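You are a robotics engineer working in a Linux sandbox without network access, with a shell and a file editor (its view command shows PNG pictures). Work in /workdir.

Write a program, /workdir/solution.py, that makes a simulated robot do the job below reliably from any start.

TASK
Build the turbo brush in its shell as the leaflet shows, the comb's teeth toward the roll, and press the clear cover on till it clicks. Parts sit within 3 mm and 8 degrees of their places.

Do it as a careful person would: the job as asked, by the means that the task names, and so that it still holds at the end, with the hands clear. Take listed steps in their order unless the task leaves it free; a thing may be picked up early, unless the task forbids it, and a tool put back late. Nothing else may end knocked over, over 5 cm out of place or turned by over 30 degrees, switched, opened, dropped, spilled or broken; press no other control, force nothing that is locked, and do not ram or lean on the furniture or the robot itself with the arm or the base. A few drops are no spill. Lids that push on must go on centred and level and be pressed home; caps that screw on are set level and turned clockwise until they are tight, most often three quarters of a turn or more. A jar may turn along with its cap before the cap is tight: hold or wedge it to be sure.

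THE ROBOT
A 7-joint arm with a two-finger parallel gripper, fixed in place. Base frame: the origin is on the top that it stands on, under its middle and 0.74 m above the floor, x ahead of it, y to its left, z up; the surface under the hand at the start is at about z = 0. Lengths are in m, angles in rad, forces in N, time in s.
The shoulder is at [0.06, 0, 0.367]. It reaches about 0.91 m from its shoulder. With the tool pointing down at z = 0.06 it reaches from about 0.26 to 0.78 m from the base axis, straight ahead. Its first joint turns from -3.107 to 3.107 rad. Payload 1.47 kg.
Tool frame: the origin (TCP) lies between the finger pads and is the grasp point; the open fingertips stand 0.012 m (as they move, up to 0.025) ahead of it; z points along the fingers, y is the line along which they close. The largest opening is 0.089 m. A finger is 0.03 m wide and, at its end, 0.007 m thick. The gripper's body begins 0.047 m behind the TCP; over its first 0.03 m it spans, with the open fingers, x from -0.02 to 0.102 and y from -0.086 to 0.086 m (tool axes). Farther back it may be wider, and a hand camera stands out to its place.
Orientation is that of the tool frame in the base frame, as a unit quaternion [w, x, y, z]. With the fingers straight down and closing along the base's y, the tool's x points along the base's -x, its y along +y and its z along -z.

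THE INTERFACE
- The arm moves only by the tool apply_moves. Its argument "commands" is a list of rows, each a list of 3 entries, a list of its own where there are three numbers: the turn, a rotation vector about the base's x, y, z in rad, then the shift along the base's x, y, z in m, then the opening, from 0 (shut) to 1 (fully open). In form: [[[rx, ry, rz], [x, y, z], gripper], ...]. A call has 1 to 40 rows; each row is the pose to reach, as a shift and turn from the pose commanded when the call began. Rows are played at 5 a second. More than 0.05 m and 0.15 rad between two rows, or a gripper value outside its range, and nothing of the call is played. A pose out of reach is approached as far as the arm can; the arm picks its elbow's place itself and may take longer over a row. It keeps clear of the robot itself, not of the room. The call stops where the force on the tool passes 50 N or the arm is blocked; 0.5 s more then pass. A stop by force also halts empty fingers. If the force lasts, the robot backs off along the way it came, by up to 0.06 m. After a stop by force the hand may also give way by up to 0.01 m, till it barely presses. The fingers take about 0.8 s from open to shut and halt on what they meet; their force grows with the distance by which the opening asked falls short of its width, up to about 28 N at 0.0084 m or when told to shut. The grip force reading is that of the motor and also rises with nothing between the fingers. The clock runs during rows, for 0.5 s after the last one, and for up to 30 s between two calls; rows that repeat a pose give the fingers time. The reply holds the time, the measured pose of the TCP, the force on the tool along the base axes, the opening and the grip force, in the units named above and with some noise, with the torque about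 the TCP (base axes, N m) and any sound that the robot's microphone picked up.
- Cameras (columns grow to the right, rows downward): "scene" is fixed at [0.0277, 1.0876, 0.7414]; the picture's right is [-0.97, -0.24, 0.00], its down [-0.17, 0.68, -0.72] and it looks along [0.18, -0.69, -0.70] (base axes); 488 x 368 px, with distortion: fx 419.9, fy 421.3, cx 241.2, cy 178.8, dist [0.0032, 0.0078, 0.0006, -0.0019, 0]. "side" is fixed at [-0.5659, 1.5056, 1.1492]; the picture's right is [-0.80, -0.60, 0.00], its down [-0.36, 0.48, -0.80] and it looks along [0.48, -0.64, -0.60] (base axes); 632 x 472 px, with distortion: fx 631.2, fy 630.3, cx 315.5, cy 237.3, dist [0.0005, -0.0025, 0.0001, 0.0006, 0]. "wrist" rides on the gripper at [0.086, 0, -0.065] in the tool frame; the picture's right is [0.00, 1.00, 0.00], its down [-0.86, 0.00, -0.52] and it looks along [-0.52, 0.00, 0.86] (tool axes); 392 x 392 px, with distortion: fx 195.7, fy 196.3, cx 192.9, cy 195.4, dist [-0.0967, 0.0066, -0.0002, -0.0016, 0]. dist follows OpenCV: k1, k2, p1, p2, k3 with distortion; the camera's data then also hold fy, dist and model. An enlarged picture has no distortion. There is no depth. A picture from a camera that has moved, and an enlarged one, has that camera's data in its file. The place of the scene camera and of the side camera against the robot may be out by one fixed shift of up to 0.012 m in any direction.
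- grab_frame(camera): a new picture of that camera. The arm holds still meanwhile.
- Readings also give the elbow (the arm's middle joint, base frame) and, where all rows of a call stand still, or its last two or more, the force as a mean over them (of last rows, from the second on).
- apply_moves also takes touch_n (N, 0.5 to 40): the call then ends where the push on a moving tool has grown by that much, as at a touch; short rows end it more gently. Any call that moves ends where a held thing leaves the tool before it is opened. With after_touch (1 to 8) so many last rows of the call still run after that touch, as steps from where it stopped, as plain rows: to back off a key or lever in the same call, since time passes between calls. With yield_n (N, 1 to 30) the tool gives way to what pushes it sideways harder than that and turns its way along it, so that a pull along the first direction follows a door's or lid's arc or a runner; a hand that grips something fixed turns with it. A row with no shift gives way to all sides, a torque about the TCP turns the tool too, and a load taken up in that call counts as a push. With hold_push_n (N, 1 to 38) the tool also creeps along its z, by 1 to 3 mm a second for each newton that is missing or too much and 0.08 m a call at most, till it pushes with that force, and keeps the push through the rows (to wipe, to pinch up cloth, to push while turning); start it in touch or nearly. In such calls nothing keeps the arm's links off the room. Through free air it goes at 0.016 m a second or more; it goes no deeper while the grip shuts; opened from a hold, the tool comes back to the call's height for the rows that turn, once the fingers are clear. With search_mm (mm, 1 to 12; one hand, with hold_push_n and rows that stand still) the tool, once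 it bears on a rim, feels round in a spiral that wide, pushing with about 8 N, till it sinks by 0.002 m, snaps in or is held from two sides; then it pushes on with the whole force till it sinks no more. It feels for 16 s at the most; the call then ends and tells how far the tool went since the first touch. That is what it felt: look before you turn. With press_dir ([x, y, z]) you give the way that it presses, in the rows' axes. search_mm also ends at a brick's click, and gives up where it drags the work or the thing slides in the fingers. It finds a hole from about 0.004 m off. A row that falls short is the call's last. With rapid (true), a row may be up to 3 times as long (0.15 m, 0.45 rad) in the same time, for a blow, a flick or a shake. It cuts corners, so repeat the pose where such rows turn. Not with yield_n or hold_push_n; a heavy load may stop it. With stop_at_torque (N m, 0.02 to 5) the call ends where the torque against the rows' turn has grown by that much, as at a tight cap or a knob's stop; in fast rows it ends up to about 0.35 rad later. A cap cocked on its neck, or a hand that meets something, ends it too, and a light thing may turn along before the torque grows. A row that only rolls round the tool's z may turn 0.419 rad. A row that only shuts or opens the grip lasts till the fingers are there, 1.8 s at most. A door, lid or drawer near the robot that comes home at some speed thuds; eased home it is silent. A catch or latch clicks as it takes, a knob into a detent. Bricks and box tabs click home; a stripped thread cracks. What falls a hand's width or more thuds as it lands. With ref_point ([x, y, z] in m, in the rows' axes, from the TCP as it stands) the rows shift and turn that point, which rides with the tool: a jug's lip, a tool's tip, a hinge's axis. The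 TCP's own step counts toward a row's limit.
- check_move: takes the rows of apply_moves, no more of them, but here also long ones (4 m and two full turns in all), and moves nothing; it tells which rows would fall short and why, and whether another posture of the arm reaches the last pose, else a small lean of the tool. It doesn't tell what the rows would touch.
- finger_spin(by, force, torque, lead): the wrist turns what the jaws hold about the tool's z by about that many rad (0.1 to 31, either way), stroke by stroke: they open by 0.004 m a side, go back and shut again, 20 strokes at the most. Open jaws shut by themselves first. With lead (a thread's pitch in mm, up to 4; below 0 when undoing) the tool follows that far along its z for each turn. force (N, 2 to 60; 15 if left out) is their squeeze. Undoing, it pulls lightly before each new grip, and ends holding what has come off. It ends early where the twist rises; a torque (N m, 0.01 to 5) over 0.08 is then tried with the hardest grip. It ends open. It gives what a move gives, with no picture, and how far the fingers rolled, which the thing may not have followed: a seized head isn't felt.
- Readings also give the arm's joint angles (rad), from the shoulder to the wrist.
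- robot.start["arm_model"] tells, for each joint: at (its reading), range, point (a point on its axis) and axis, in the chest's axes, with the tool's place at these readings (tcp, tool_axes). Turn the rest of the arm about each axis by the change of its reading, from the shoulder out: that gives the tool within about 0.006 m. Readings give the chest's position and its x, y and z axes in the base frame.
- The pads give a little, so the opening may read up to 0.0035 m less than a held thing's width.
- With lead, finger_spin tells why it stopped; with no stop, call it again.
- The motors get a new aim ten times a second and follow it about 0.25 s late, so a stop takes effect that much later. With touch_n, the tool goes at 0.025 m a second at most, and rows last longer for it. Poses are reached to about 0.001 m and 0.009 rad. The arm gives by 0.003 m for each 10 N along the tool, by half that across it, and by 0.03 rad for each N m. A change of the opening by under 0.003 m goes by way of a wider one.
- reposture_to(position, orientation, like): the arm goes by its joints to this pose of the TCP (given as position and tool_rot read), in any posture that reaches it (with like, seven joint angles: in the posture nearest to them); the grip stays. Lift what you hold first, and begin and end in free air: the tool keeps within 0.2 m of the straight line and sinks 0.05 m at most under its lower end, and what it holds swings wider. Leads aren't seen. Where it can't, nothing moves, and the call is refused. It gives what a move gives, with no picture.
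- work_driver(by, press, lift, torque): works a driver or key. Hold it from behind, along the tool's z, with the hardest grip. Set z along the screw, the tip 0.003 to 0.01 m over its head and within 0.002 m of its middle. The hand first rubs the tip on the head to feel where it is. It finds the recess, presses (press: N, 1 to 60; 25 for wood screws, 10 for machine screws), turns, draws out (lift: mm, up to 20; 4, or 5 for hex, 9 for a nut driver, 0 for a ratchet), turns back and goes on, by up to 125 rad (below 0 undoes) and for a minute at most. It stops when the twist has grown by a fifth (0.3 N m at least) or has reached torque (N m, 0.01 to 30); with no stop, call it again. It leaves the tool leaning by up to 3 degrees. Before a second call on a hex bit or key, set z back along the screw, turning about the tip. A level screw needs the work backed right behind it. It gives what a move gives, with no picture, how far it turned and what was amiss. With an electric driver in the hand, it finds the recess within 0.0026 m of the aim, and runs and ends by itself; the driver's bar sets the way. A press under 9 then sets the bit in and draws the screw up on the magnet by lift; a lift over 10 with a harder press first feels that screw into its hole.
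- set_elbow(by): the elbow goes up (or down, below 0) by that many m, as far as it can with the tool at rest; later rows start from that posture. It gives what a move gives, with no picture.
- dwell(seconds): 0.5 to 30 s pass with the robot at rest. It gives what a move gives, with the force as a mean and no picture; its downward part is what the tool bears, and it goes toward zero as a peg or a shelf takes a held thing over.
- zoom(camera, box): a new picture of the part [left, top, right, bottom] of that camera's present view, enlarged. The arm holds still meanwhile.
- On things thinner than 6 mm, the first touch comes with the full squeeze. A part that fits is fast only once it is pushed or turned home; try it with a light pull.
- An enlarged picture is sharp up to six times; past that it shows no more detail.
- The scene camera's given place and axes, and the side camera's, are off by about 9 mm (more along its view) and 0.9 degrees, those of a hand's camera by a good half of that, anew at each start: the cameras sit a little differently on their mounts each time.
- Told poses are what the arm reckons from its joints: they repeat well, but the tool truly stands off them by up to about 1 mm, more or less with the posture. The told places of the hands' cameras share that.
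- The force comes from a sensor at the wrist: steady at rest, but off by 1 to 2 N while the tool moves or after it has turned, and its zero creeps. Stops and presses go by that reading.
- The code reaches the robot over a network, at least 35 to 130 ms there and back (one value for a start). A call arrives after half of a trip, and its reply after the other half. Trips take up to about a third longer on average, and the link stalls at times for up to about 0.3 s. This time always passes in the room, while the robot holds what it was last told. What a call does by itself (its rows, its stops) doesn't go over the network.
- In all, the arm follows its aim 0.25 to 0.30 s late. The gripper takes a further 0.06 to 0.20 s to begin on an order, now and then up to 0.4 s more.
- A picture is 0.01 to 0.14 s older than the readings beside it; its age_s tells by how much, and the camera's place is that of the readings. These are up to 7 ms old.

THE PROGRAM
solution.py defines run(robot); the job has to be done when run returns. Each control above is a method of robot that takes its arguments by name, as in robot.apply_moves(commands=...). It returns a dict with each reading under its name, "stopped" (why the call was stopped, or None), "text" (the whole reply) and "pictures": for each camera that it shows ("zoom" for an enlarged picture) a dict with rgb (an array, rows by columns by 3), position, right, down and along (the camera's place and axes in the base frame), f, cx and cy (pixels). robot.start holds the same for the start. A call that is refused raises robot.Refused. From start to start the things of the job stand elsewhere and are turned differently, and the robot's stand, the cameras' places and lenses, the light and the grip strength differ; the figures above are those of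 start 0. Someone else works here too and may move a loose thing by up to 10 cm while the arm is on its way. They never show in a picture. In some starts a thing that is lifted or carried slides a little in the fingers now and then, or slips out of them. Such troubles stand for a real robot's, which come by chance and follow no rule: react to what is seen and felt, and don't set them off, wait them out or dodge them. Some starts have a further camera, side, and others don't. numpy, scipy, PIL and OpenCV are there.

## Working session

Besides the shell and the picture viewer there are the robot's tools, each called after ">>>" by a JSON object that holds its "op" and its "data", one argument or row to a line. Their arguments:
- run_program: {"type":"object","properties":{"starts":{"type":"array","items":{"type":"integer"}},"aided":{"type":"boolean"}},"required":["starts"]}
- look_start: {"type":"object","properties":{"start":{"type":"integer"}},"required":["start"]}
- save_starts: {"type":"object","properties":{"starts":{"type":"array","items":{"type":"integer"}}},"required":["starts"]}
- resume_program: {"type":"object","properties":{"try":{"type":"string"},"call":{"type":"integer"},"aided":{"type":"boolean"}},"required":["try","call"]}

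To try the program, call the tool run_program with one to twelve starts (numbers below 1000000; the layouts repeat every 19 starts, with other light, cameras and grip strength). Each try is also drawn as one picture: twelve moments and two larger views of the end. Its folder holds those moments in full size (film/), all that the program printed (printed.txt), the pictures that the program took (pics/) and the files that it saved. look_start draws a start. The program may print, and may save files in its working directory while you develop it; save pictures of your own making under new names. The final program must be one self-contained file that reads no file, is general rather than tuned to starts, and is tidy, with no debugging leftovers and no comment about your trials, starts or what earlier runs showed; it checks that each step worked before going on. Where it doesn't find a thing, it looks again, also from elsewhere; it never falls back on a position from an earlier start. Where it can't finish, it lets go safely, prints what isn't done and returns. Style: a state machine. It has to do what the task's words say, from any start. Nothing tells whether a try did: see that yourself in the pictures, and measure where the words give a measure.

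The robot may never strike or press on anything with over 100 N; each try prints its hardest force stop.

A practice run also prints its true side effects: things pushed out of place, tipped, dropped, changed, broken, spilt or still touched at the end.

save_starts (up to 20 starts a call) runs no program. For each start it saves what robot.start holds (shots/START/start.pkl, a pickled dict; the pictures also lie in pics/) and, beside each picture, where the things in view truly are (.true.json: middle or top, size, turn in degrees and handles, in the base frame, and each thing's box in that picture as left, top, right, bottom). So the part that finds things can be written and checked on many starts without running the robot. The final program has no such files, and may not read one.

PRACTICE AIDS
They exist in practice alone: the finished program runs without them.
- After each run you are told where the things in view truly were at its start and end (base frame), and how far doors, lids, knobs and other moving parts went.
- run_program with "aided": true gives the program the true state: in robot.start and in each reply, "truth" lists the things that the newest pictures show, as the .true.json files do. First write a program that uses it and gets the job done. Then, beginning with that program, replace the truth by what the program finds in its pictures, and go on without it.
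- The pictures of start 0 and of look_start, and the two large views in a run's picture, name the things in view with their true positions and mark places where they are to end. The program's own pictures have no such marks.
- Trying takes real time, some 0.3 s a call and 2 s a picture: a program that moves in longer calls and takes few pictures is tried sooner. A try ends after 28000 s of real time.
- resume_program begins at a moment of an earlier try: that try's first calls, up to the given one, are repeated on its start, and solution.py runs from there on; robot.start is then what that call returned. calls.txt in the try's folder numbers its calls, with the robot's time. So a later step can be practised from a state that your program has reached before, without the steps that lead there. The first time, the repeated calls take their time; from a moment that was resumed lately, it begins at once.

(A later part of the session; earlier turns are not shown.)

```bash
cd /workdir/dev; wc -l src/*; cat mk.sh; cat mkd.sh; cat src/00_head* src/70_job*
```

```text
   22 src/00_head.py
  226 src/10_geometry.py
   96 src/20_models.py
  374 src/30_vision.py
  205 src/40_arm.py
  278 src/50_plan.py
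  217 src/60_scene.py
  362 src/70_job.py
 1780 total
#!/bin/bash
# mk.sh [dbg.py [RESUME-tuple]]
cd /workdir/dev; cat src/*.py $1 > ../solution.py
[ -n "$2" ] && sed -i "s/^RESUME = None/RESUME = $2/" ../solution.py
python -c "import ast;ast.parse(open('/workdir/solution.py').read())" && wc -l ../solution.py
#!/bin/bash
# mkd.sh run call "DROPS dict" n_seated_to_stop
cd /workdir/dev; ./mk.sh dbg.py "('$1',$2,'${5:-PLAN}')"; cat >> ../solution.py <<EOT
DROPS.update($3)
_look0 = Job.look
def _look1(self):
    if sum(p.seated for p in self.scene.parts) >= $4: return State.DONE
    return _look0(self)
Job.look = _look1
EOT
"""Builds the turbo brush in its shell and presses the clear cover on.

Every thing of the job is a model made of convex solids. The hand camera finds each one by its
colours and edges; a planner picks a grip that clears the surroundings both where the part lies and
where it goes. A state machine takes the parts in the leaflet's order and checks each step by touch
and by sight.

Lengths are in mm and poses are 4 x 4 matrices; only the class Arm speaks the robot's units.
"""
import collections
import contextlib
import enum
import functools
import itertools

import cv2
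import numpy as np
from scipy.linalg import block_diag
from scipy.ndimage import gaussian_filter1d
from scipy.spatial import ConvexHull, KDTree
from scipy.spatial.distance import cdist
from scipy.spatial.transform import Rotation


# ---------------------------------------------------------------------------------------------
# The job
# ---------------------------------------------------------------------------------------------

State = enum.Enum('State', 'FIND_SHELL CALIBRATE SURVEY LOOK PLAN PICK CARRY SET_DOWN PRESS LET_GO REVIEW RECOVER PARK DONE')
MOST_SETBACKS = 30
MOST_PICKS = 14
PRESSES = (15, 25, 35)
NUDGES = ((0, 0), (0.5, 0), (-0.5, 0), (0, 0.6), (0, -0.6), (1, 0), (-1, 0), (0, 1.2), (0, -1.2), (1.6, 0), (-1.6, 0))
SLIPS = ([((x, 0, z), 0) for x, z in ((0, 0), (0, 2.5), (2.5, 0), (-2.5, 0), (0, 5), (5, 0), (-5, 0))]
         + [((0, 0, 0), side * angle) for angle in (5, 11, 18, 27, 38) for side in (-1, 1)])


class Job:
    """The state machine. Each state is a method that gives the next state, or raises a Setback."""

    def __init__(self, robot):
        self.arm = Arm(robot)
        self.scene = Scene(self.arm)
        self.cover = self.scene.parts[-1]
        self.shell_views, self.sides_used, self.shunned, self.nudges = [], [], [], []
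        self.move = self.stance = None
        self.reviewed, self.press_again = True, False
        self.setbacks, self.tries, self.presses, self.picks = 0, 0, 0, collections.Counter()

    @property
    def part(self):
        """The part whose turn it is."""
        return next((part for part in self.scene.parts if not part.seated), None)

    @property
    def to_seat(self):
        """Whether the present move ends in the part's seat, rather than at a stop on the way."""
        return np.allclose(self.move.site.pose, self.scene.goal(self.part))

    def run(self):
        state = State.FIND_SHELL
        while state is not State.DONE:
            try:
                state = getattr(self, state.name.lower())()
            except Setback as setback:
                print(f'{state.name}: {setback}')
                self.setbacks += 1
                state = State.RECOVER if self.setbacks < MOST_SETBACKS + 8 else State.DONE
        missing = [part.name for part in self.scene.parts if not part.seated]
        print('Not in place: ' + ', '.join(missing) if missing else 'The brush is built and its cover is on.')

    def find_shell(self):
        arm, scene = self.arm, self.scene
        ahead = np.degrees(np.arctan2(arm.tool[1, 3], arm.tool[0, 3]))
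        arm.move(shift(z=max(0, 370 - arm.tool[2, 3])) @ arm.tool)
        for bearing in sorted(range(-80, 81, 40), key=lambda bearing: abs(bearing - ahead)):
            target = carry(turn('z', bearing), (450, 0, 0))
            if scene.look_at(target, 480, [], slant=20, yaws=(bearing - 25, bearing + 25)):
                views = [arm.panorama()]
                arm.optics.table = table_colour(views)
                shell, _ = search(SHELL_ON_BOARD, [np.eye(4)], views, target, 450, scene.large[:1], scene.large[:1], level=True)
                if shell and likeness(settle(Body(shell.model, shell.pose), views, scene.large[:1], reach=8), views, scene.large[:1]) > 0.53:
                    scene.shell, self.shell_views = shell, views
                    scene.large[1:] = [Body(LEAFLET, shell.pose @ shift(x, 315)) for x in (-60, 60)] + [Body(ROOM, shell.pose)]
                    return State.CALIBRATE
        raise Setback('the shell is not to be seen')

    def calibrate(self):
        """Fits the shell's place and the hand camera's true place together, in pictures from near and far."""
        scene, shell = self.scene, self.scene.shell
        close = scene.pictures_of(shell.corners, (330, 230, 330, 230, 230), [])
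        self.fit_camera(close, (20, 8, 3))
        if len(close) < 3 or edge_support(shell, close) < 0.5:
            scene.shell, self.arm.optics.error = None, np.eye(4)
            raise Setback('the pictures of the shell do not agree')
        self.take_panoramas()
        self.fit_camera(scene.panoramas, (8, 3))
        scene.find_large_things()
        scene.find_small_things()
        return State.LOOK

    def fit_camera(self, views, reaches):
        self.shell_views += views
        for reach in reaches:
            refine([self.scene.shell], self.shell_views, self.scene.large[:1], reach, (8, 8, 0.02, 0.02, 0.02, 2), (4, 4, 10, 1, 1, 1))

    def take_panoramas(self):
        """Pictures along the table, each time from other places."""
        scene = self.scene
        scene.panoramas, across = [], 20 - 130 * np.sin(len(self.sides_used) / 2)
        for x in (-240, -80, 80, 240):
            used = self.sides_used[-1:] + self.sides_used[-4:-3]
            if scene.look_at(carry(scene.shell.pose, (x, across, 0)), 450, used, slant=10):
                scene.panoramas.append(self.arm.panorama())
            self.sides_used += used[-1:]
        if len(scene.panoramas) < 2:
            raise Setback('the table cannot be seen')
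        self.arm.optics.table = table_colour(scene.panoramas)

    def survey(self):
        self.take_panoramas()
        self.scene.find_small_things()
        return State.LOOK

    def look(self):
        """Finds the part's exact pose in close pictures from two sides, or from four if those leave doubt."""
        scene, part = self.scene, self.part
        if not part.body:
            raise Setback(f'the {part.name} is not to be seen')
        if not self.reviewed and not scene.is_on_shell(part.body):
            return State.REVIEW
        body, part.body = part.body, None
        views, used, others = [], [], scene.others()
        for distances in (220, 220), (250, 250):
            more = scene.pictures_of(np.vstack([body.corners, body.middle + box(*[(-24, 24)] * 3)]), distances, used)
            if scene.is_on_shell(body):
                scene.register(more)
            views += more
            body = locate(body, part.rests, views, others)
            if likeness(body, views, others) > 0.68:
                break
        if likeness(body, views, others) < CONVINCING:
            raise Setback(f'the {part.name} is not where it was')
        part.body = rested(body)
        beside = [other for other in scene.site(part, body.pose).beside if other is not scene.shell]
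        refine(beside, views, [body, scene.shell], 2.5, (1, 1, 0.3, 0.2, 0.2, 1))
        if not self.is_in_place(part) or part is self.cover and 'snap' not in self.arm.heard and self.presses < len(PRESSES):
            return State.PLAN
        part.seated, self.shunned = True, []
        if self.part is self.cover:
            self.reviewed, self.arm.heard = False, ''
        return State.LOOK if self.part else State.PARK

    def is_in_place(self, part, tolerance=2.2):
        distance, angle = part.model.apart(part.body.pose, self.scene.seat(part))
        return distance < tolerance and angle < 6.5

    def plan(self):
        scene, part = self.scene, self.part
        self.picks[part.name] += 1
        if self.picks[part.name] > MOST_PICKS:
            return State.PARK
        self.press_again = part is self.cover and self.is_in_place(part, 4.5) and self.presses < len(PRESSES)
        for _ in range(12):
            move = self.choose_move()
            if not move:
                break
            ends = move.pick, move.site.stance(move.grip.shut)
            if all(self.arm.reaches(pose) for stance in ends for pose in (stance.tool, stance.loaded.hover, stance.empty.hover)):
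                self.move, self.tries = move, 0
                return State.PICK
        raise Setback(f'there is no way to grip the {part.name}')

    def choose_move(self):
        """Toward the part's seat if there is a way, else out into the open; if it can be, not in a grip that has failed."""
        scene, part = self.scene, self.part
        start, stop_lists = scene.site(part, part.body.pose), scene.stops(part)
        goal = scene.site(part, scene.goal(part), scene.shell)
        for shunned in (self.shunned, [])[:1 + bool(self.shunned)]:
            routes = (route(start, goal, stops, count, shunned=shunned)[0] for count in (1, 2) for stops in stop_lists)
            move = next(filter(None, routes), None) or move_into_the_open(start, scene.dumps(part, on_table(part.model, start.pose)), shunned)
            if move:
                return move
        return None

    def pick(self):
        arm, scene, part, stance, grip = self.arm, self.scene, self.part, self.move.pick, self.move.grip
        body, others = part.body, scene.others(part)
        on_body = inverse(body.pose) @ stance.tool
        arm.set_gap(stance.opening)
        self.shunned.append(stance.tool)
        scene.travel(stance.empty.hover, stance.empty.joints)
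        arm.glide(stance.empty.near)
        view = arm.picture_of(body.corners, 1.5)
        refine([body], [view], others, 1.5, (0.4, 0.4, 0.3, 0.5, 0.5, 0.5))
        if edge_support(body, [view], others) < 0.5:
            refine([body], [view], others, 4.0, (0.8, 0.8, 0.4, 0.5, 0.5, 0.5))
        if edge_support(body, [view], others) < 0.4:
            raise Setback(f'the {part.name} is no longer where it was')
        target = arm.tool @ inverse(view.tool) @ body.pose @ on_body
        arm.glide(target, pace=5, short=1.8)
        if grip.feel:
            arm.move(target @ shift(z=grip.feel), pace=0.5, touch_n=2)
        arm.set_gap(0)
        if not grip.fits(arm.gap):
            arm.set_gap(max(stance.opening, arm.gap + 4))
            raise Setback(f'the fingers did not close on the {part.name} as they should')
        across, _, along = carry(inverse(arm.tool), target[:3, 3])
        part.body = Body(part.model, shift(across, 0, along) @ inverse(grip.shut.pose), held=True)
        if self.press_again:
            self.stance = stance
            return State.PRESS
        arm.glide(shift(z=25) @ target, pace=5, force=12)
        self.check_hold()
        self.shunned.pop()
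        arm.glide(stance.loaded.hover, force=12)
        return State.CARRY

    def check_hold(self):
        if self.arm.gap < 1:
            raise Setback(f'the {self.part.name} has slipped out')

    def look_in_hand(self):
        """Finds how the part sits between the fingers now: it may have slid or turned along them."""
        arm, part, others = self.arm, self.part, self.scene.others()
        view = arm.picture_of(carry(arm.tool, part.body.corners), 1.3)
        self.check_hold()
        before, best = part.body.pose, 0.0
        for slide, angle in SLIPS:
            if best < 0.5 or abs(angle) < 10 and part.model is not COMB:
                trial = Body(part.model, shift(*slide) @ PADS @ turn('y', angle) @ inverse(PADS) @ before, held=True)
                refine([trial], [view], others, 2.5, IN_HAND)
                score = edge_support(trial, [view], others)
                if score > max(best + 0.05, 0.35):
                    part.body, best = trial, score
        if not best and self.to_seat:
            raise Setback(f'the {part.name} sits strangely in the fingers')
        return view

    def stance_for_load(self, site):
        """The stance at the site for the part as it is held now, or None."""
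        grip = Grip(inverse(self.part.body.pose), min(self.move.grip.shut.width, self.arm.gap + 0.5))
        return site.stance(grip, 0) or site.stance(grip, -0.8) or site.stance(grip, -2)

    def carry(self):
        self.look_in_hand()
        self.stance = self.stance_for_load(self.move.site)
        if not self.stance:
            raise Setback(f'the {self.part.name} cannot be set down there as it is held')
        self.scene.travel(self.stance.loaded.hover, self.stance.loaded.joints)
        self.check_hold()
        self.arm.glide(shift(z=22) @ self.stance.tool)
        self.nudges = list(NUDGES)
        return State.SET_DOWN

    def set_down(self):
        """Lowers the part by what one picture shows of it and of its place. Where it catches, it is tried a little aside."""
        arm, part, place, landmark = self.arm, self.part, self.stance.place, self.move.site.landmark
        view = self.look_in_hand()
        drift = arm.tool @ inverse(view.tool) @ drift_of(landmark, view, [part.body] + self.scene.small()) if landmark else np.eye(4)
        nudge = shift(*place[:3, 0] * self.nudges[0][0] + np.cross((0, 0, 1), place[:3, 0]) * self.nudges.pop(0)[1])
        goal = nudge @ drift @ part.model.nearest_alike(place, arm.tool @ part.body.pose) @ inverse(part.body.pose)
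        if not self.to_seat:
            arm.move(shift(z=16) @ goal, shift(z=-8) @ goal, pace=2, touch_n=2.5)
            self.check_hold()
            return State.LET_GO
        if part.model is COMB:
            goal = self.feel_for_holder(goal)
        else:
            arm.glide(shift(z=19) @ goal, pace=3)
        arm.move(shift(z=0 if part.release else -2) @ goal, pace=2, touch_n=3)
        self.check_hold()
        if part is self.cover and arm.tool[2, 3] - goal[2, 3] < 4:
            return State.PRESS
        if arm.tool[2, 3] - goal[2, 3] < 2:
            self.look_in_hand()
            distance, angle = part.model.apart(arm.tool @ part.body.pose, drift @ place)
            if distance < 2 and angle < 4:
                return State.LET_GO
        if not self.nudges:
            self.tries += 1
            raise Setback(f'the {part.name} does not go in')
        arm.move(shift(z=22 + goal[2, 3] - arm.tool[2, 3]) @ arm.aim, pace=4)
        return State.SET_DOWN

    def feel_for_holder(self, goal):
        """The camera sees the held comb only edge-on. So one end dips into its holder and feels for the wall; that corrects the goal."""
        arm, held = self.arm, self.part.body.pose
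        side = np.sign(held[0, 0])
        corner = goal @ held @ shift(49.8 * side)

        def dipped(outward, up, angle=6):
            return corner @ shift(side * outward, 0, up) @ turn('y', side * angle) @ inverse(corner) @ goal

        arm.glide(dipped(-2.5, 19), pace=3)
        if not arm.move(dipped(-2.5, 7), pace=2, touch_n=3) and arm.move(dipped(3.5, 7), pace=0.7, touch_n=2):
            outward = side * corner[:3, 0] @ (arm.tool - dipped(0, 7))[:3, 3]
            goal = dipped(outward, 0, 0)
            arm.move(shift(z=6) @ goal, pace=1, touch_n=3)
        return goal

    def press(self):
        self.arm.push(PRESSES[self.presses % len(PRESSES)])
        self.presses += 1
        return State.LET_GO

    def let_go(self):
        arm, part, stance = self.arm, self.part, self.stance
        correction, lies = arm.tool @ inverse(stance.tool), arm.tool @ part.body.pose
        arm.set_gap(max(stance.opening, arm.gap + 3.5))
        part.body = Body(part.model, shift(z=-part.release) @ stance.place if self.to_seat else lies)
        arm.move(correction @ stance.empty.near, pace=5)
        arm.move(stance.empty.hover)
        return State.LOOK

    def review(self):
        """Makes sure that the parts in the shell still sit in their places: after a mishap, and before the cover goes on."""
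        scene, seated = self.scene, [part for part in self.scene.parts if part.seated]
        views = scene.pictures_of(carry(scene.shell.pose, SHELL.corners), (230, 230, 230) if seated else (), [])
        scene.register(views)
        for part in seated:
            refine([part.body], views, scene.others(part), 2.5, (1, 1, 1, 3, 3, 3))
            part.seated = self.is_in_place(part) and likeness(part.body, views, scene.others(part)) > 0.35
        self.reviewed = True
        return State.LOOK

    def recover(self):
        """Backs off. A held part gets two more tries and is then put aside; a lost one is searched for."""
        arm, scene, part = self.arm, self.scene, self.part
        if not scene.shell:
            return State.FIND_SHELL if self.setbacks < 3 else State.PARK
        if part and part.body and part.body.held:
            self.reviewed = False
            arm.wait()
            if arm.gap < 1:
                part.body = None
                arm.set_gap(4)
        holding = part and part.body and part.body.held
        self.back_off(along_fingers=not holding)
        if not holding:
            if not part or self.setbacks >= MOST_SETBACKS:
                return State.PARK
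            return State.LOOK if part.body else State.SURVEY
        self.tries += 1
        if self.tries <= 2 and self.setbacks < MOST_SETBACKS:
            return State.CARRY
        as_it_is, hanging = (on_table(part.model, tool @ part.body.pose) for tool in (arm.tool, POINTING_DOWN))
        site = next(filter(self.stance_for_load, scene.dumps(part, as_it_is, shift(z=6) @ hanging)), None)
        if site and self.tries <= 5:
            self.move = self.move._replace(site=site)
            return State.CARRY
        self.put_down_anyhow()
        return State.RECOVER

    def put_down_anyhow(self):
        """Lowers the held part till it touches, over a bare spot if the arm gets to one, and opens the fingers."""
        arm, scene = self.arm, self.scene
        for spot, yaw in itertools.product(scene.bare_spots(self.part), (0, 180)):
            pose = spot @ shift(z=200) @ turn('z', yaw) @ POINTING_DOWN
            joints = arm.solve(pose)
            with contextlib.suppress(Setback):
                if joints is not None:
                    scene.travel(pose, joints)
                    break
        arm.move(shift(z=-arm.tool[2, 3]) @ arm.tool, pace=5, touch_n=3)
        arm.set_gap(arm.gap + 10)
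        self.part.body = None

    def back_off(self, along_fingers):
        arm = self.arm
        if along_fingers and carry(arm.tool, self.scene.outline_of_hand())[:, 2].min() < TRAVEL_HEIGHT:
            arm.move(arm.tool @ shift(z=-30), pace=5, touch_n=15)
        rise = CARRY_HEIGHT - carry(arm.tool, self.scene.outline_of_hand())[:, 2].min()
        if rise > 0:
            arm.move(shift(z=rise) @ arm.tool, pace=5, touch_n=15)

    def park(self):
        self.back_off(along_fingers=True)
        self.arm.move(self.arm.tool @ shift(z=-60), touch_n=15)
        return State.DONE


def run(robot):
    Job(robot).run()
```

```bash
cd /workdir/dev; cat src/10_geometry.py src/20_models.py
```

```text
# ---------------------------------------------------------------------------------------------
# Poses and solids
# ---------------------------------------------------------------------------------------------

def shift(x=0.0, y=0.0, z=0.0):
    pose = np.eye(4)
    pose[:3, 3] = x, y, z
    return pose


def turn(axis, degrees):
    """Rotation about the axis 'x', 'y' or 'z'."""
    i, j = {'x': (1, 2), 'y': (2, 0), 'z': (0, 1)}[axis]
    cos, sin = np.cos(np.radians(degrees)), np.sin(np.radians(degrees))
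    pose = np.eye(4)
    pose[i, i], pose[i, j], pose[j, i], pose[j, j] = cos, -sin, sin, cos
    return pose


def twist(step):
    """Pose of a shift and a rotation vector, given as six numbers."""
    pose = shift(*step[:3])
    pose[:3, :3] = Rotation.from_rotvec(step[3:]).as_matrix()
    return pose


def untwist(pose):
    return np.r_[pose[:3, 3], Rotation.from_matrix(pose[:3, :3]).as_rotvec()]


def inverse(pose):
    result = np.eye(4)
    result[:3, :3] = pose[:3, :3].T
    result[:3, 3] = -pose[:3, 3] @ pose[:3, :3]
    return result


def carry(pose, points):
    return np.asarray(points, float) @ pose[:3, :3].T + pose[:3, 3]


def unit(vectors):
    return vectors / np.maximum(np.linalg.norm(vectors, axis=-1, keepdims=True), 1e-9)


def thinned(items, most):
    return items[np.linspace(0, len(items) - 1, min(most, len(items))).astype(int)]


def heading(pose):
    """Direction of the pose's x axis, seen from above, in degrees."""
    return np.degrees(np.arctan2(pose[1, 0], pose[0, 0]))


def box(xs, ys, zs):
    return np.array(list(itertools.product(xs, ys, zs)), float)


def prism(axis, ends, outline):
    """A convex outline drawn out along an axis; it lists the two other coordinates in order."""
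    return np.vstack([np.insert(np.array(outline, float), 'xyz'.index(axis), end, axis=1) for end in ends])


def rod(axis, ends, diameter, sides=20):
    angles = np.arange(sides) * 2 * np.pi / sides
    radius = diameter / 2 * (1 + (np.pi / sides) ** 2 / 6)
    return prism(axis, ends, radius * np.c_[np.cos(angles), np.sin(angles)])


def both_sides(solids, axis='x'):
    """The solids and their mirror images."""
    sign = np.where(np.arange(3) == 'xyz'.index(axis), -1, 1)
    return list(solids) + [solid * sign for solid in solids]


def moved(pose, solids):
    return [carry(pose, solid) for solid in solids]


def inset(path, depth):
    """The open path, moved to its left by depth."""
    along = unit(np.diff(np.array(path, float), axis=0))
    left = np.c_[-along[:, 1], along[:, 0]]
    before, after = np.vstack([left[:1], left]), np.vstack([left, left[-1:]])
    return path + depth * (before + after) / (1 + (before * after).sum(1))[:, None]


def walls(path, profile):
    """Solids that follow the path with a cross-section of (depth to the left, height) corners."""
    rings = [np.insert(inset(path, depth), 2, height, axis=1) for depth, height in profile]
    return [np.vstack([ring[i:i + 2] for ring in rings]) for i in range(len(path) - 1)]


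class Model:
    """A union of coloured convex solids, with points sampled along its edges and over its faces.

    The colour named first is its main one; alike are the turns that leave it as it is, and
    contrast tells how well its edges show."""

    def __init__(self, step, alike=(np.eye(4),), contrast=1.0, **solids_by_colour):
        self.step, self.contrast, self.main_colour = step, contrast, next(iter(solids_by_colour))
        self.alike, self.spins = np.array(alike), len(alike) > 2
        self.solids = [solid for solids in solids_by_colour.values() for solid in solids]
        self.colours = np.array([colour for colour, solids in solids_by_colour.items() for _ in solids])
        self.corners = np.vstack(self.solids)
        self.centre = (self.corners.min(0) + self.corners.max(0)) / 2
        self.radius = np.linalg.norm(self.corners - self.centre, axis=1).max()
        self.balls = np.array([np.r_[solid.mean(0), np.linalg.norm(solid - solid.mean(0), axis=1).max()]
                               for solid in self.solids])
        self.planes, edges, faces = zip(*(self._sample(index) for index in range(len(self.solids))))
        self.first_plane = np.cumsum([0] + [len(planes) for planes in self.planes[:-1]])
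        self.all_planes = np.vstack(self.planes)
        self.edges = self._true_edges(np.vstack(edges), np.repeat(self.colours, [len(e) for e in edges]))
        self.sharp = (self.edges[:, 2] * self.edges[:, 3]).sum(1) < 0.9
        skin = np.vstack(faces)
        exposed = self.distance(skin[:, 0] + 0.2 * skin[:, 1]) > 0
        self.skin = skin[exposed]
        self.skin_colour = np.repeat(self.colours, [len(f) for f in faces])[exposed]
        self.patch = self.skin[self.skin_colour == self.main_colour, 0].mean(0)
        self.cloud = np.vstack([self.skin[:, 0], self.edges[self.sharp, 0]])

    def _sample(self, index):
        """Planes of a solid, its edge samples (point, direction, two normals, two ways across the
        faces) and its face samples (point, normal)."""
        solid = self.solids[index]
        hull = ConvexHull(solid)
        face = (np.abs(hull.equations[:, None] - hull.equations).max(2) < 1e-3).argmax(1)
        normals = hull.equations[:, :3]
        edges, faces = [], []
        for i, k in itertools.product(range(len(face)), range(3)):
            j = hull.neighbors[i, k]
            if face[i] < face[j]:
                start, end = solid[np.delete(hull.simplices[i], k)]
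                along = unit(end - start)
                across = np.cross(along, normals[[i, j]])
                across *= np.sign((across * normals[[j, i]]).sum(1))[:, None]
                count = int(np.ceil(np.linalg.norm(end - start) / self.step))
                edges += [[start + (end - start) * (n + 0.5) / count, along, normals[i], normals[j], *across]
                          for n in range(count)]
        triangles = solid[hull.simplices]
        sides = triangles[:, 1:] - triangles[:, :1]
        area = np.linalg.norm(np.cross(sides[:, 0], sides[:, 1]), axis=1) / 2
        count = int(area.sum() / self.step ** 2 / 2) + 4
        which = np.searchsorted(np.cumsum(area), (np.arange(count) + 0.5) / count * area.sum())
        mix = np.outer(np.arange(count), [0.7549, 0.5698]) % 1
        mix = np.where(mix.sum(1, keepdims=True) > 1, 1 - mix, mix)
        faces = np.stack([triangles[which, 0] + (mix[:, :, None] * sides[which]).sum(1), normals[which]], 1)
        return hull.equations[np.unique(face)], np.array(edges), faces

    def _true_edges(self, edges, colours):
        """Leaves out the edges that are buried, and the seams where like-coloured faces run on."""
        point = edges[:, 0]
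        keep = np.zeros(len(edges), bool)
        for side in (0, 1):
            keep |= self.distance(point - 0.1 * edges[:, 4 + side] + 0.05 * edges[:, 2 + side]) > 0
        for side in (0, 1):
            beyond, out = point + 0.3 * edges[:, 4 + side], 0.1 * edges[:, 2 + side]
            under = self._distances(beyond - out)
            keep &= ~((under.min(1) < 0) & (self.colours[under.argmin(1)] == colours)
                      & (self.distance(beyond + out) > 0) & ((edges[:, 2] * edges[:, 3]).sum(1) < 0.9))
        return edges[keep]

    def _distances(self, points):
        heights = points @ self.all_planes[:, :3].T + self.all_planes[:, 3]
        return np.maximum.reduceat(heights, self.first_plane, axis=1)

    def distance(self, points):
        """A lower bound of the distance of each point from the model; negative inside it."""
        return self._distances(points).min(1)

    def nearest_alike(self, pose, other):
        """The pose that looks like the first and is turned least against the second."""
        twins = pose @ self.alike
        return twins[(twins[:, :3, :3] * other[:3, :3]).sum((1, 2)).argmax()]

    def apart(self, pose, other):
        """How far two poses are apart, in mm and in degrees."""
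        step = inverse(other) @ self.nearest_alike(pose, other)
        cosine = step[0, 0] if self.spins else (np.trace(step[:3, :3]) - 1) / 2
        return np.linalg.norm(carry(step, self.centre) - self.centre), np.degrees(np.arccos(np.clip(cosine, -1, 1)))

    def hides(self, points, eye):
        """Which points the model hides from the eye."""
        rays = points - eye
        lengths = np.linalg.norm(rays, axis=1)
        rays = rays / lengths[:, None]
        to_balls = self.balls[:, :3] - eye
        near = (to_balls ** 2).sum(1) - (rays @ to_balls.T) ** 2 < self.balls[:, 3] ** 2
        hidden = np.zeros(len(points), bool)
        for index in np.flatnonzero(near.any(0) & (self.colours != 'clear')):
            chosen = np.flatnonzero(near[:, index] & ~hidden)
            planes = self.planes[index]
            rate = rays[chosen] @ planes[:, :3].T + 1e-12
            crossing = -(planes[:, :3] @ eye + planes[:, 3] + 0.03) / rate
            enter = np.where(rate < 0, crossing, 0).max(1)
            leave = np.where(rate > 0, crossing, np.inf).min(1)
            hidden[chosen] = enter < np.minimum(leave, lengths[chosen] - 0.2)
        return hidden

    def outline(self, eye):
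        """Points and directions of the edges that face the eye."""
        facing = (self.edges[:, 2:4] * (eye - self.edges[:, :1])).sum(2) > 0
        return self.edges[np.where(self.sharp, facing.any(1), facing.sum(1) == 1), :2]


class Body:
    """A model in a pose: in the base frame, or in the tool frame while it is held."""

    def __init__(self, model, pose, held=False):
        self.model, self.pose, self.held = model, pose, held

    def pose_in(self, view):
        return view.tool @ self.pose if self.held else self.pose

    @property
    def middle(self):
        return carry(self.pose, self.model.centre)

    @property
    def corners(self):
        return carry(self.pose, self.model.corners)

    def distance(self, points):
        return self.model.distance(carry(inverse(self.pose), points))


# ---------------------------------------------------------------------------------------------
# The things of the job and the robot's hand. The shell's y points to its neck, z = 0 is the table.
# ---------------------------------------------------------------------------------------------

def fork(thickness, width, notch, foot, seat, top, chamfer):
    """An upright with a notch for an axle along x."""
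    ends = (-thickness / 2, thickness / 2)
    prong = [(notch / 2, foot), (width / 2, foot), (width / 2, top), (notch / 2 + chamfer, top), (notch / 2, top - 3)]
    return both_sides([prism('x', ends, prong)], 'y') + [box(ends, (-notch / 2, notch / 2), (foot, seat))]


def comb_holder(foot):
    cheek = prism('x', (45.4, 50.5), [(2, foot), (4.5, foot), (4.5, foot + 13), (3.3, foot + 13), (2, foot + 10.3)])
    return both_sides([cheek], 'y') + [box((50.5, 53.5), (-4.5, 4.5), (foot, foot + 13))]


def neck_cradle(foot, top):
    """A trough along y."""
    ends = (-18.8, 18.8)
    cheek = prism('y', ends, [(7.3, foot), (21.9, foot), (21.9, top), (18.8, top), (7.3, top - 11.5)])
    return both_sides([cheek]) + [box((-7.3, 7.3), ends, (foot, top - 11.5))]


def make_shell():
    path = np.array([(0, -82), (78, -82), (86, -74), (86, 10), (36, 54), (21.9, 54)])
    inner = inset(path, 6.25)
    half = walls(path, [(0, 9), (0, 21), (4.5, 21), (4.5, 9)]) + walls(path, [(4.5, 9), (4.5, 26.9), (6.25, 26.9), (6.25, 9)])
    half += [prism('z', (9, 13), [*inner[:3], (79.75, -59), (0, -59)]), box((61.15, 79.75), (-59, -33), (9, 13)),
             prism('z', (9, 13), [(0, -33), (79.75, -33), *inner[3:5], (0, inner[4, 1])])]
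    socket = (both_sides([prism('y', (-10.9, 10.9), [(4.3, 13), (6.2, 13), (6.2, 20), (4.3, 18)])])
              + both_sides([prism('x', (-6.2, 6.2), [(8.4, 13), (10.9, 13), (10.9, 20), (8.4, 17.5)])], 'y'))
    half += moved(shift(67.3, -46), socket) + moved(shift(0, -69), comb_holder(13))
    solids = both_sides(half) + moved(shift(0, 63.15), neck_cradle(9, 28.9)) + [box((-19.7, 19.7), (37.3, 39.1), (13, 16.8))]
    for x, y in (-67, -16), (-45.5, -16), (-45.5, 11), (22.8, 11):
        solids += moved(shift(x, y), fork(4, 12.7, 6.8, 13, 32.7, 42, 1.75))
    return Model(3.0, dark=solids)


def make_cover():
    path = np.array([(0, -68), (78, -68), (86, -60), (86, 24), (36, 68), (23, 68)])
    roof = (30.6, 31.8, 44.8, 44)
    dome = [(side * x, y, z) for (x, y), top in zip(path[1:], roof) for side in (-1, 1) for z in (6, top)]
    handle = prism('x', (-6.8, 6.8), [(-25.3, 37.2), (17.7, 43.8), (13.7, 58), (-21.8, 58)])
    rim = both_sides(walls(path, [(0, 0), (0, 6), (2.2, 6), (2.2, 0)]))
    return Model(3.0, contrast=0.7, purple=[handle], clear=[np.array(dome)], rim=rim)


def finger_reach(gap):
    """How far the fingertips stand ahead of the tool's origin."""
    return np.sqrt(55 ** 2 - (gap / 2 - 9) ** 2) - 29.9


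@functools.lru_cache(maxsize=None)
def hand_model(gap):
    """The fingers at this opening, their links and the gripper's body, in the tool frame."""
    y, z = gap / 2, finger_reach(gap)
    finger = [box((-15.5, 15.5), (y, y + 7.4), (z - 39, z)), box((-9, 9), (y, y + 14.3), (z - 39, z - 9)),
              prism('x', (-15.5, 15.5), [(y + 2, z - 39), (y + 14, z - 39), (y + 18, z - 46), (27, -78), (13, -78)]),
              prism('x', (-9, 9), [(y + 14, z - 39), (y + 34, z - 57), (y + 42, z - 70), (45, -95), (20, -76)])]
    housing = np.vstack([box((-20, 20), (-42, 42), (-47,)), box((-37, 37), (-50, 50), (-85, -150))])
    return Model(12.0, dark=both_sides(finger, 'y') + [housing, box((-60, -37), (-17, 17), (-120, -80))],
                 clear=[box((70, 102), (-17, 17), (-100, -47)), box((30, 80), (-8, 8), (-150, -90)), rod('z', (-290, -150), 96, 8)])


SPINS = [turn('x', angle) for angle in range(0, 360, 10)]
SHELL = make_shell()
SHELL_BOARD = Model(4.0, wood=[box((-99.8, 99.8), (-97.8, 95.7), (0, 8.6))],
                    white=both_sides([box((86.7, 96.4), (-65.9, 7.8), (8.6, 17.5))])
                    + [box((-29.8, 29.8), (-92.5, -82.7), (8.6, 17.5)), box((-18, 18), (82.2, 91.8), (8.6, 17.5))])
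SHELL_ON_BOARD = Model(4.0, dark=SHELL.solids, wood=SHELL_BOARD.solids[:1], white=SHELL_BOARD.solids[1:])
AXLE_BOARD = Model(4.0, wood=[box((-85, 85), (-130, 130), (0, 9))] + moved(shift(36, 81), neck_cradle(9, 28))
                   + [solid for x, y in ((-67.3, -95), (67.3, -95), (-31.2, -15), (37.2, -15), (-55.7, 75), (-34.2, 75))
                      for solid in moved(shift(x, y), fork(4, 12.7, 6.8, 9, 31, 37, 1.75))])
COMB_BOARD = Model(4.0, dark=[box((-75, 75), (-78, 22), (0, 9))] + both_sides(comb_holder(9)))
ROOM = Model(200.0, clear=[box((-900, 1200), (445, 900), (0, 1200)), prism('x', (400, 1200), [(215, 0), (415, 275), (415, 0)]),
                           prism('y', (-130, 220), [(450, 0), (450, 25), (680, 100), (1200, 300), (1200, 0)])])
LEAFLET = Model(15.0, white=[prism('x', (-210, 210), [(-96, 0), (96, 265), (96, 0)])])
STAND = Model(8.0, dark=[box((-140, 139), (-130, 216), (68, 103)), rod('z', (0, 68), 220),
                         carry(shift(-85, 160), rod('z', (103, 600), 70, 8))],
              white=moved(shift(60), [rod('z', (103, 116), 130), rod('z', (116, 240), 104), rod('z', (240, 430), 190)]))

BLOCK = Model(1.2, [np.eye(4), turn('z', 180)], brass=fork(8, 16, 6.7, 0, 12, 25, 2.8))
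COMB = Model(1.8, [np.eye(4), shift(z=30) @ turn('y', 180)], red=[box((-49.8, 49.8), (-1.5, 1.5), (0, 30))]
             + [prism('x', (x - 1.1, x + 1.1), [(1.3, 7.65), (5.5, 15), (1.3, 22.35)]) for x in range(-40, 41, 5)])
ROLL = Model(2.0, SPINS, purple=[rod('x', (-48.1, -45), 32.1, 28), rod('x', (-45, 56.9), 21, 24),
                                 rod('x', (56.9, 60), 32.1, 28), rod('x', (60, 63.1), 10.8, 16)],
             white=[rod('x', (-60.1, -52), 27.2), rod('x', (-63.1, -48), 10.8, 16)], steel=[rod('x', (-73.8, 73.8), 5.8, 16)])
GEAR = Model(1.5, SPINS + [turn('z', 180) @ spin for spin in SPINS],
             orange=[rod('x', (-8.35, 8.35), 10.8, 16), rod('x', (-4, 4), 37.6, 32)], steel=[rod('x', (-14.6, 14.6), 5.8, 16)])
TURBINE = Model(2.0, SPINS, green=[rod('x', (-26.4, -22.3), 10.8, 16), rod('x', (0.3, 32.4), 42.9, 32), rod('x', (32.4, 36.4), 10.8, 16)],
                brass=[rod('x', (-43.6, -35.6), 19.3)], steel=[rod('x', (-35.6, 44.4), 5.8, 16)])
NECK = Model(2.0, SPINS, grey=[rod('x', (-33, -28.7), 41, 32), rod('x', (-28.7, 33), 35, 32)],
             mark=[rod('x', (-33.1, 33.1), 30, 32)] + [rod('x', (x, x + 1.3), 35.6, 32) for x in (19, 23, 27)])
COVER = make_cover()
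```

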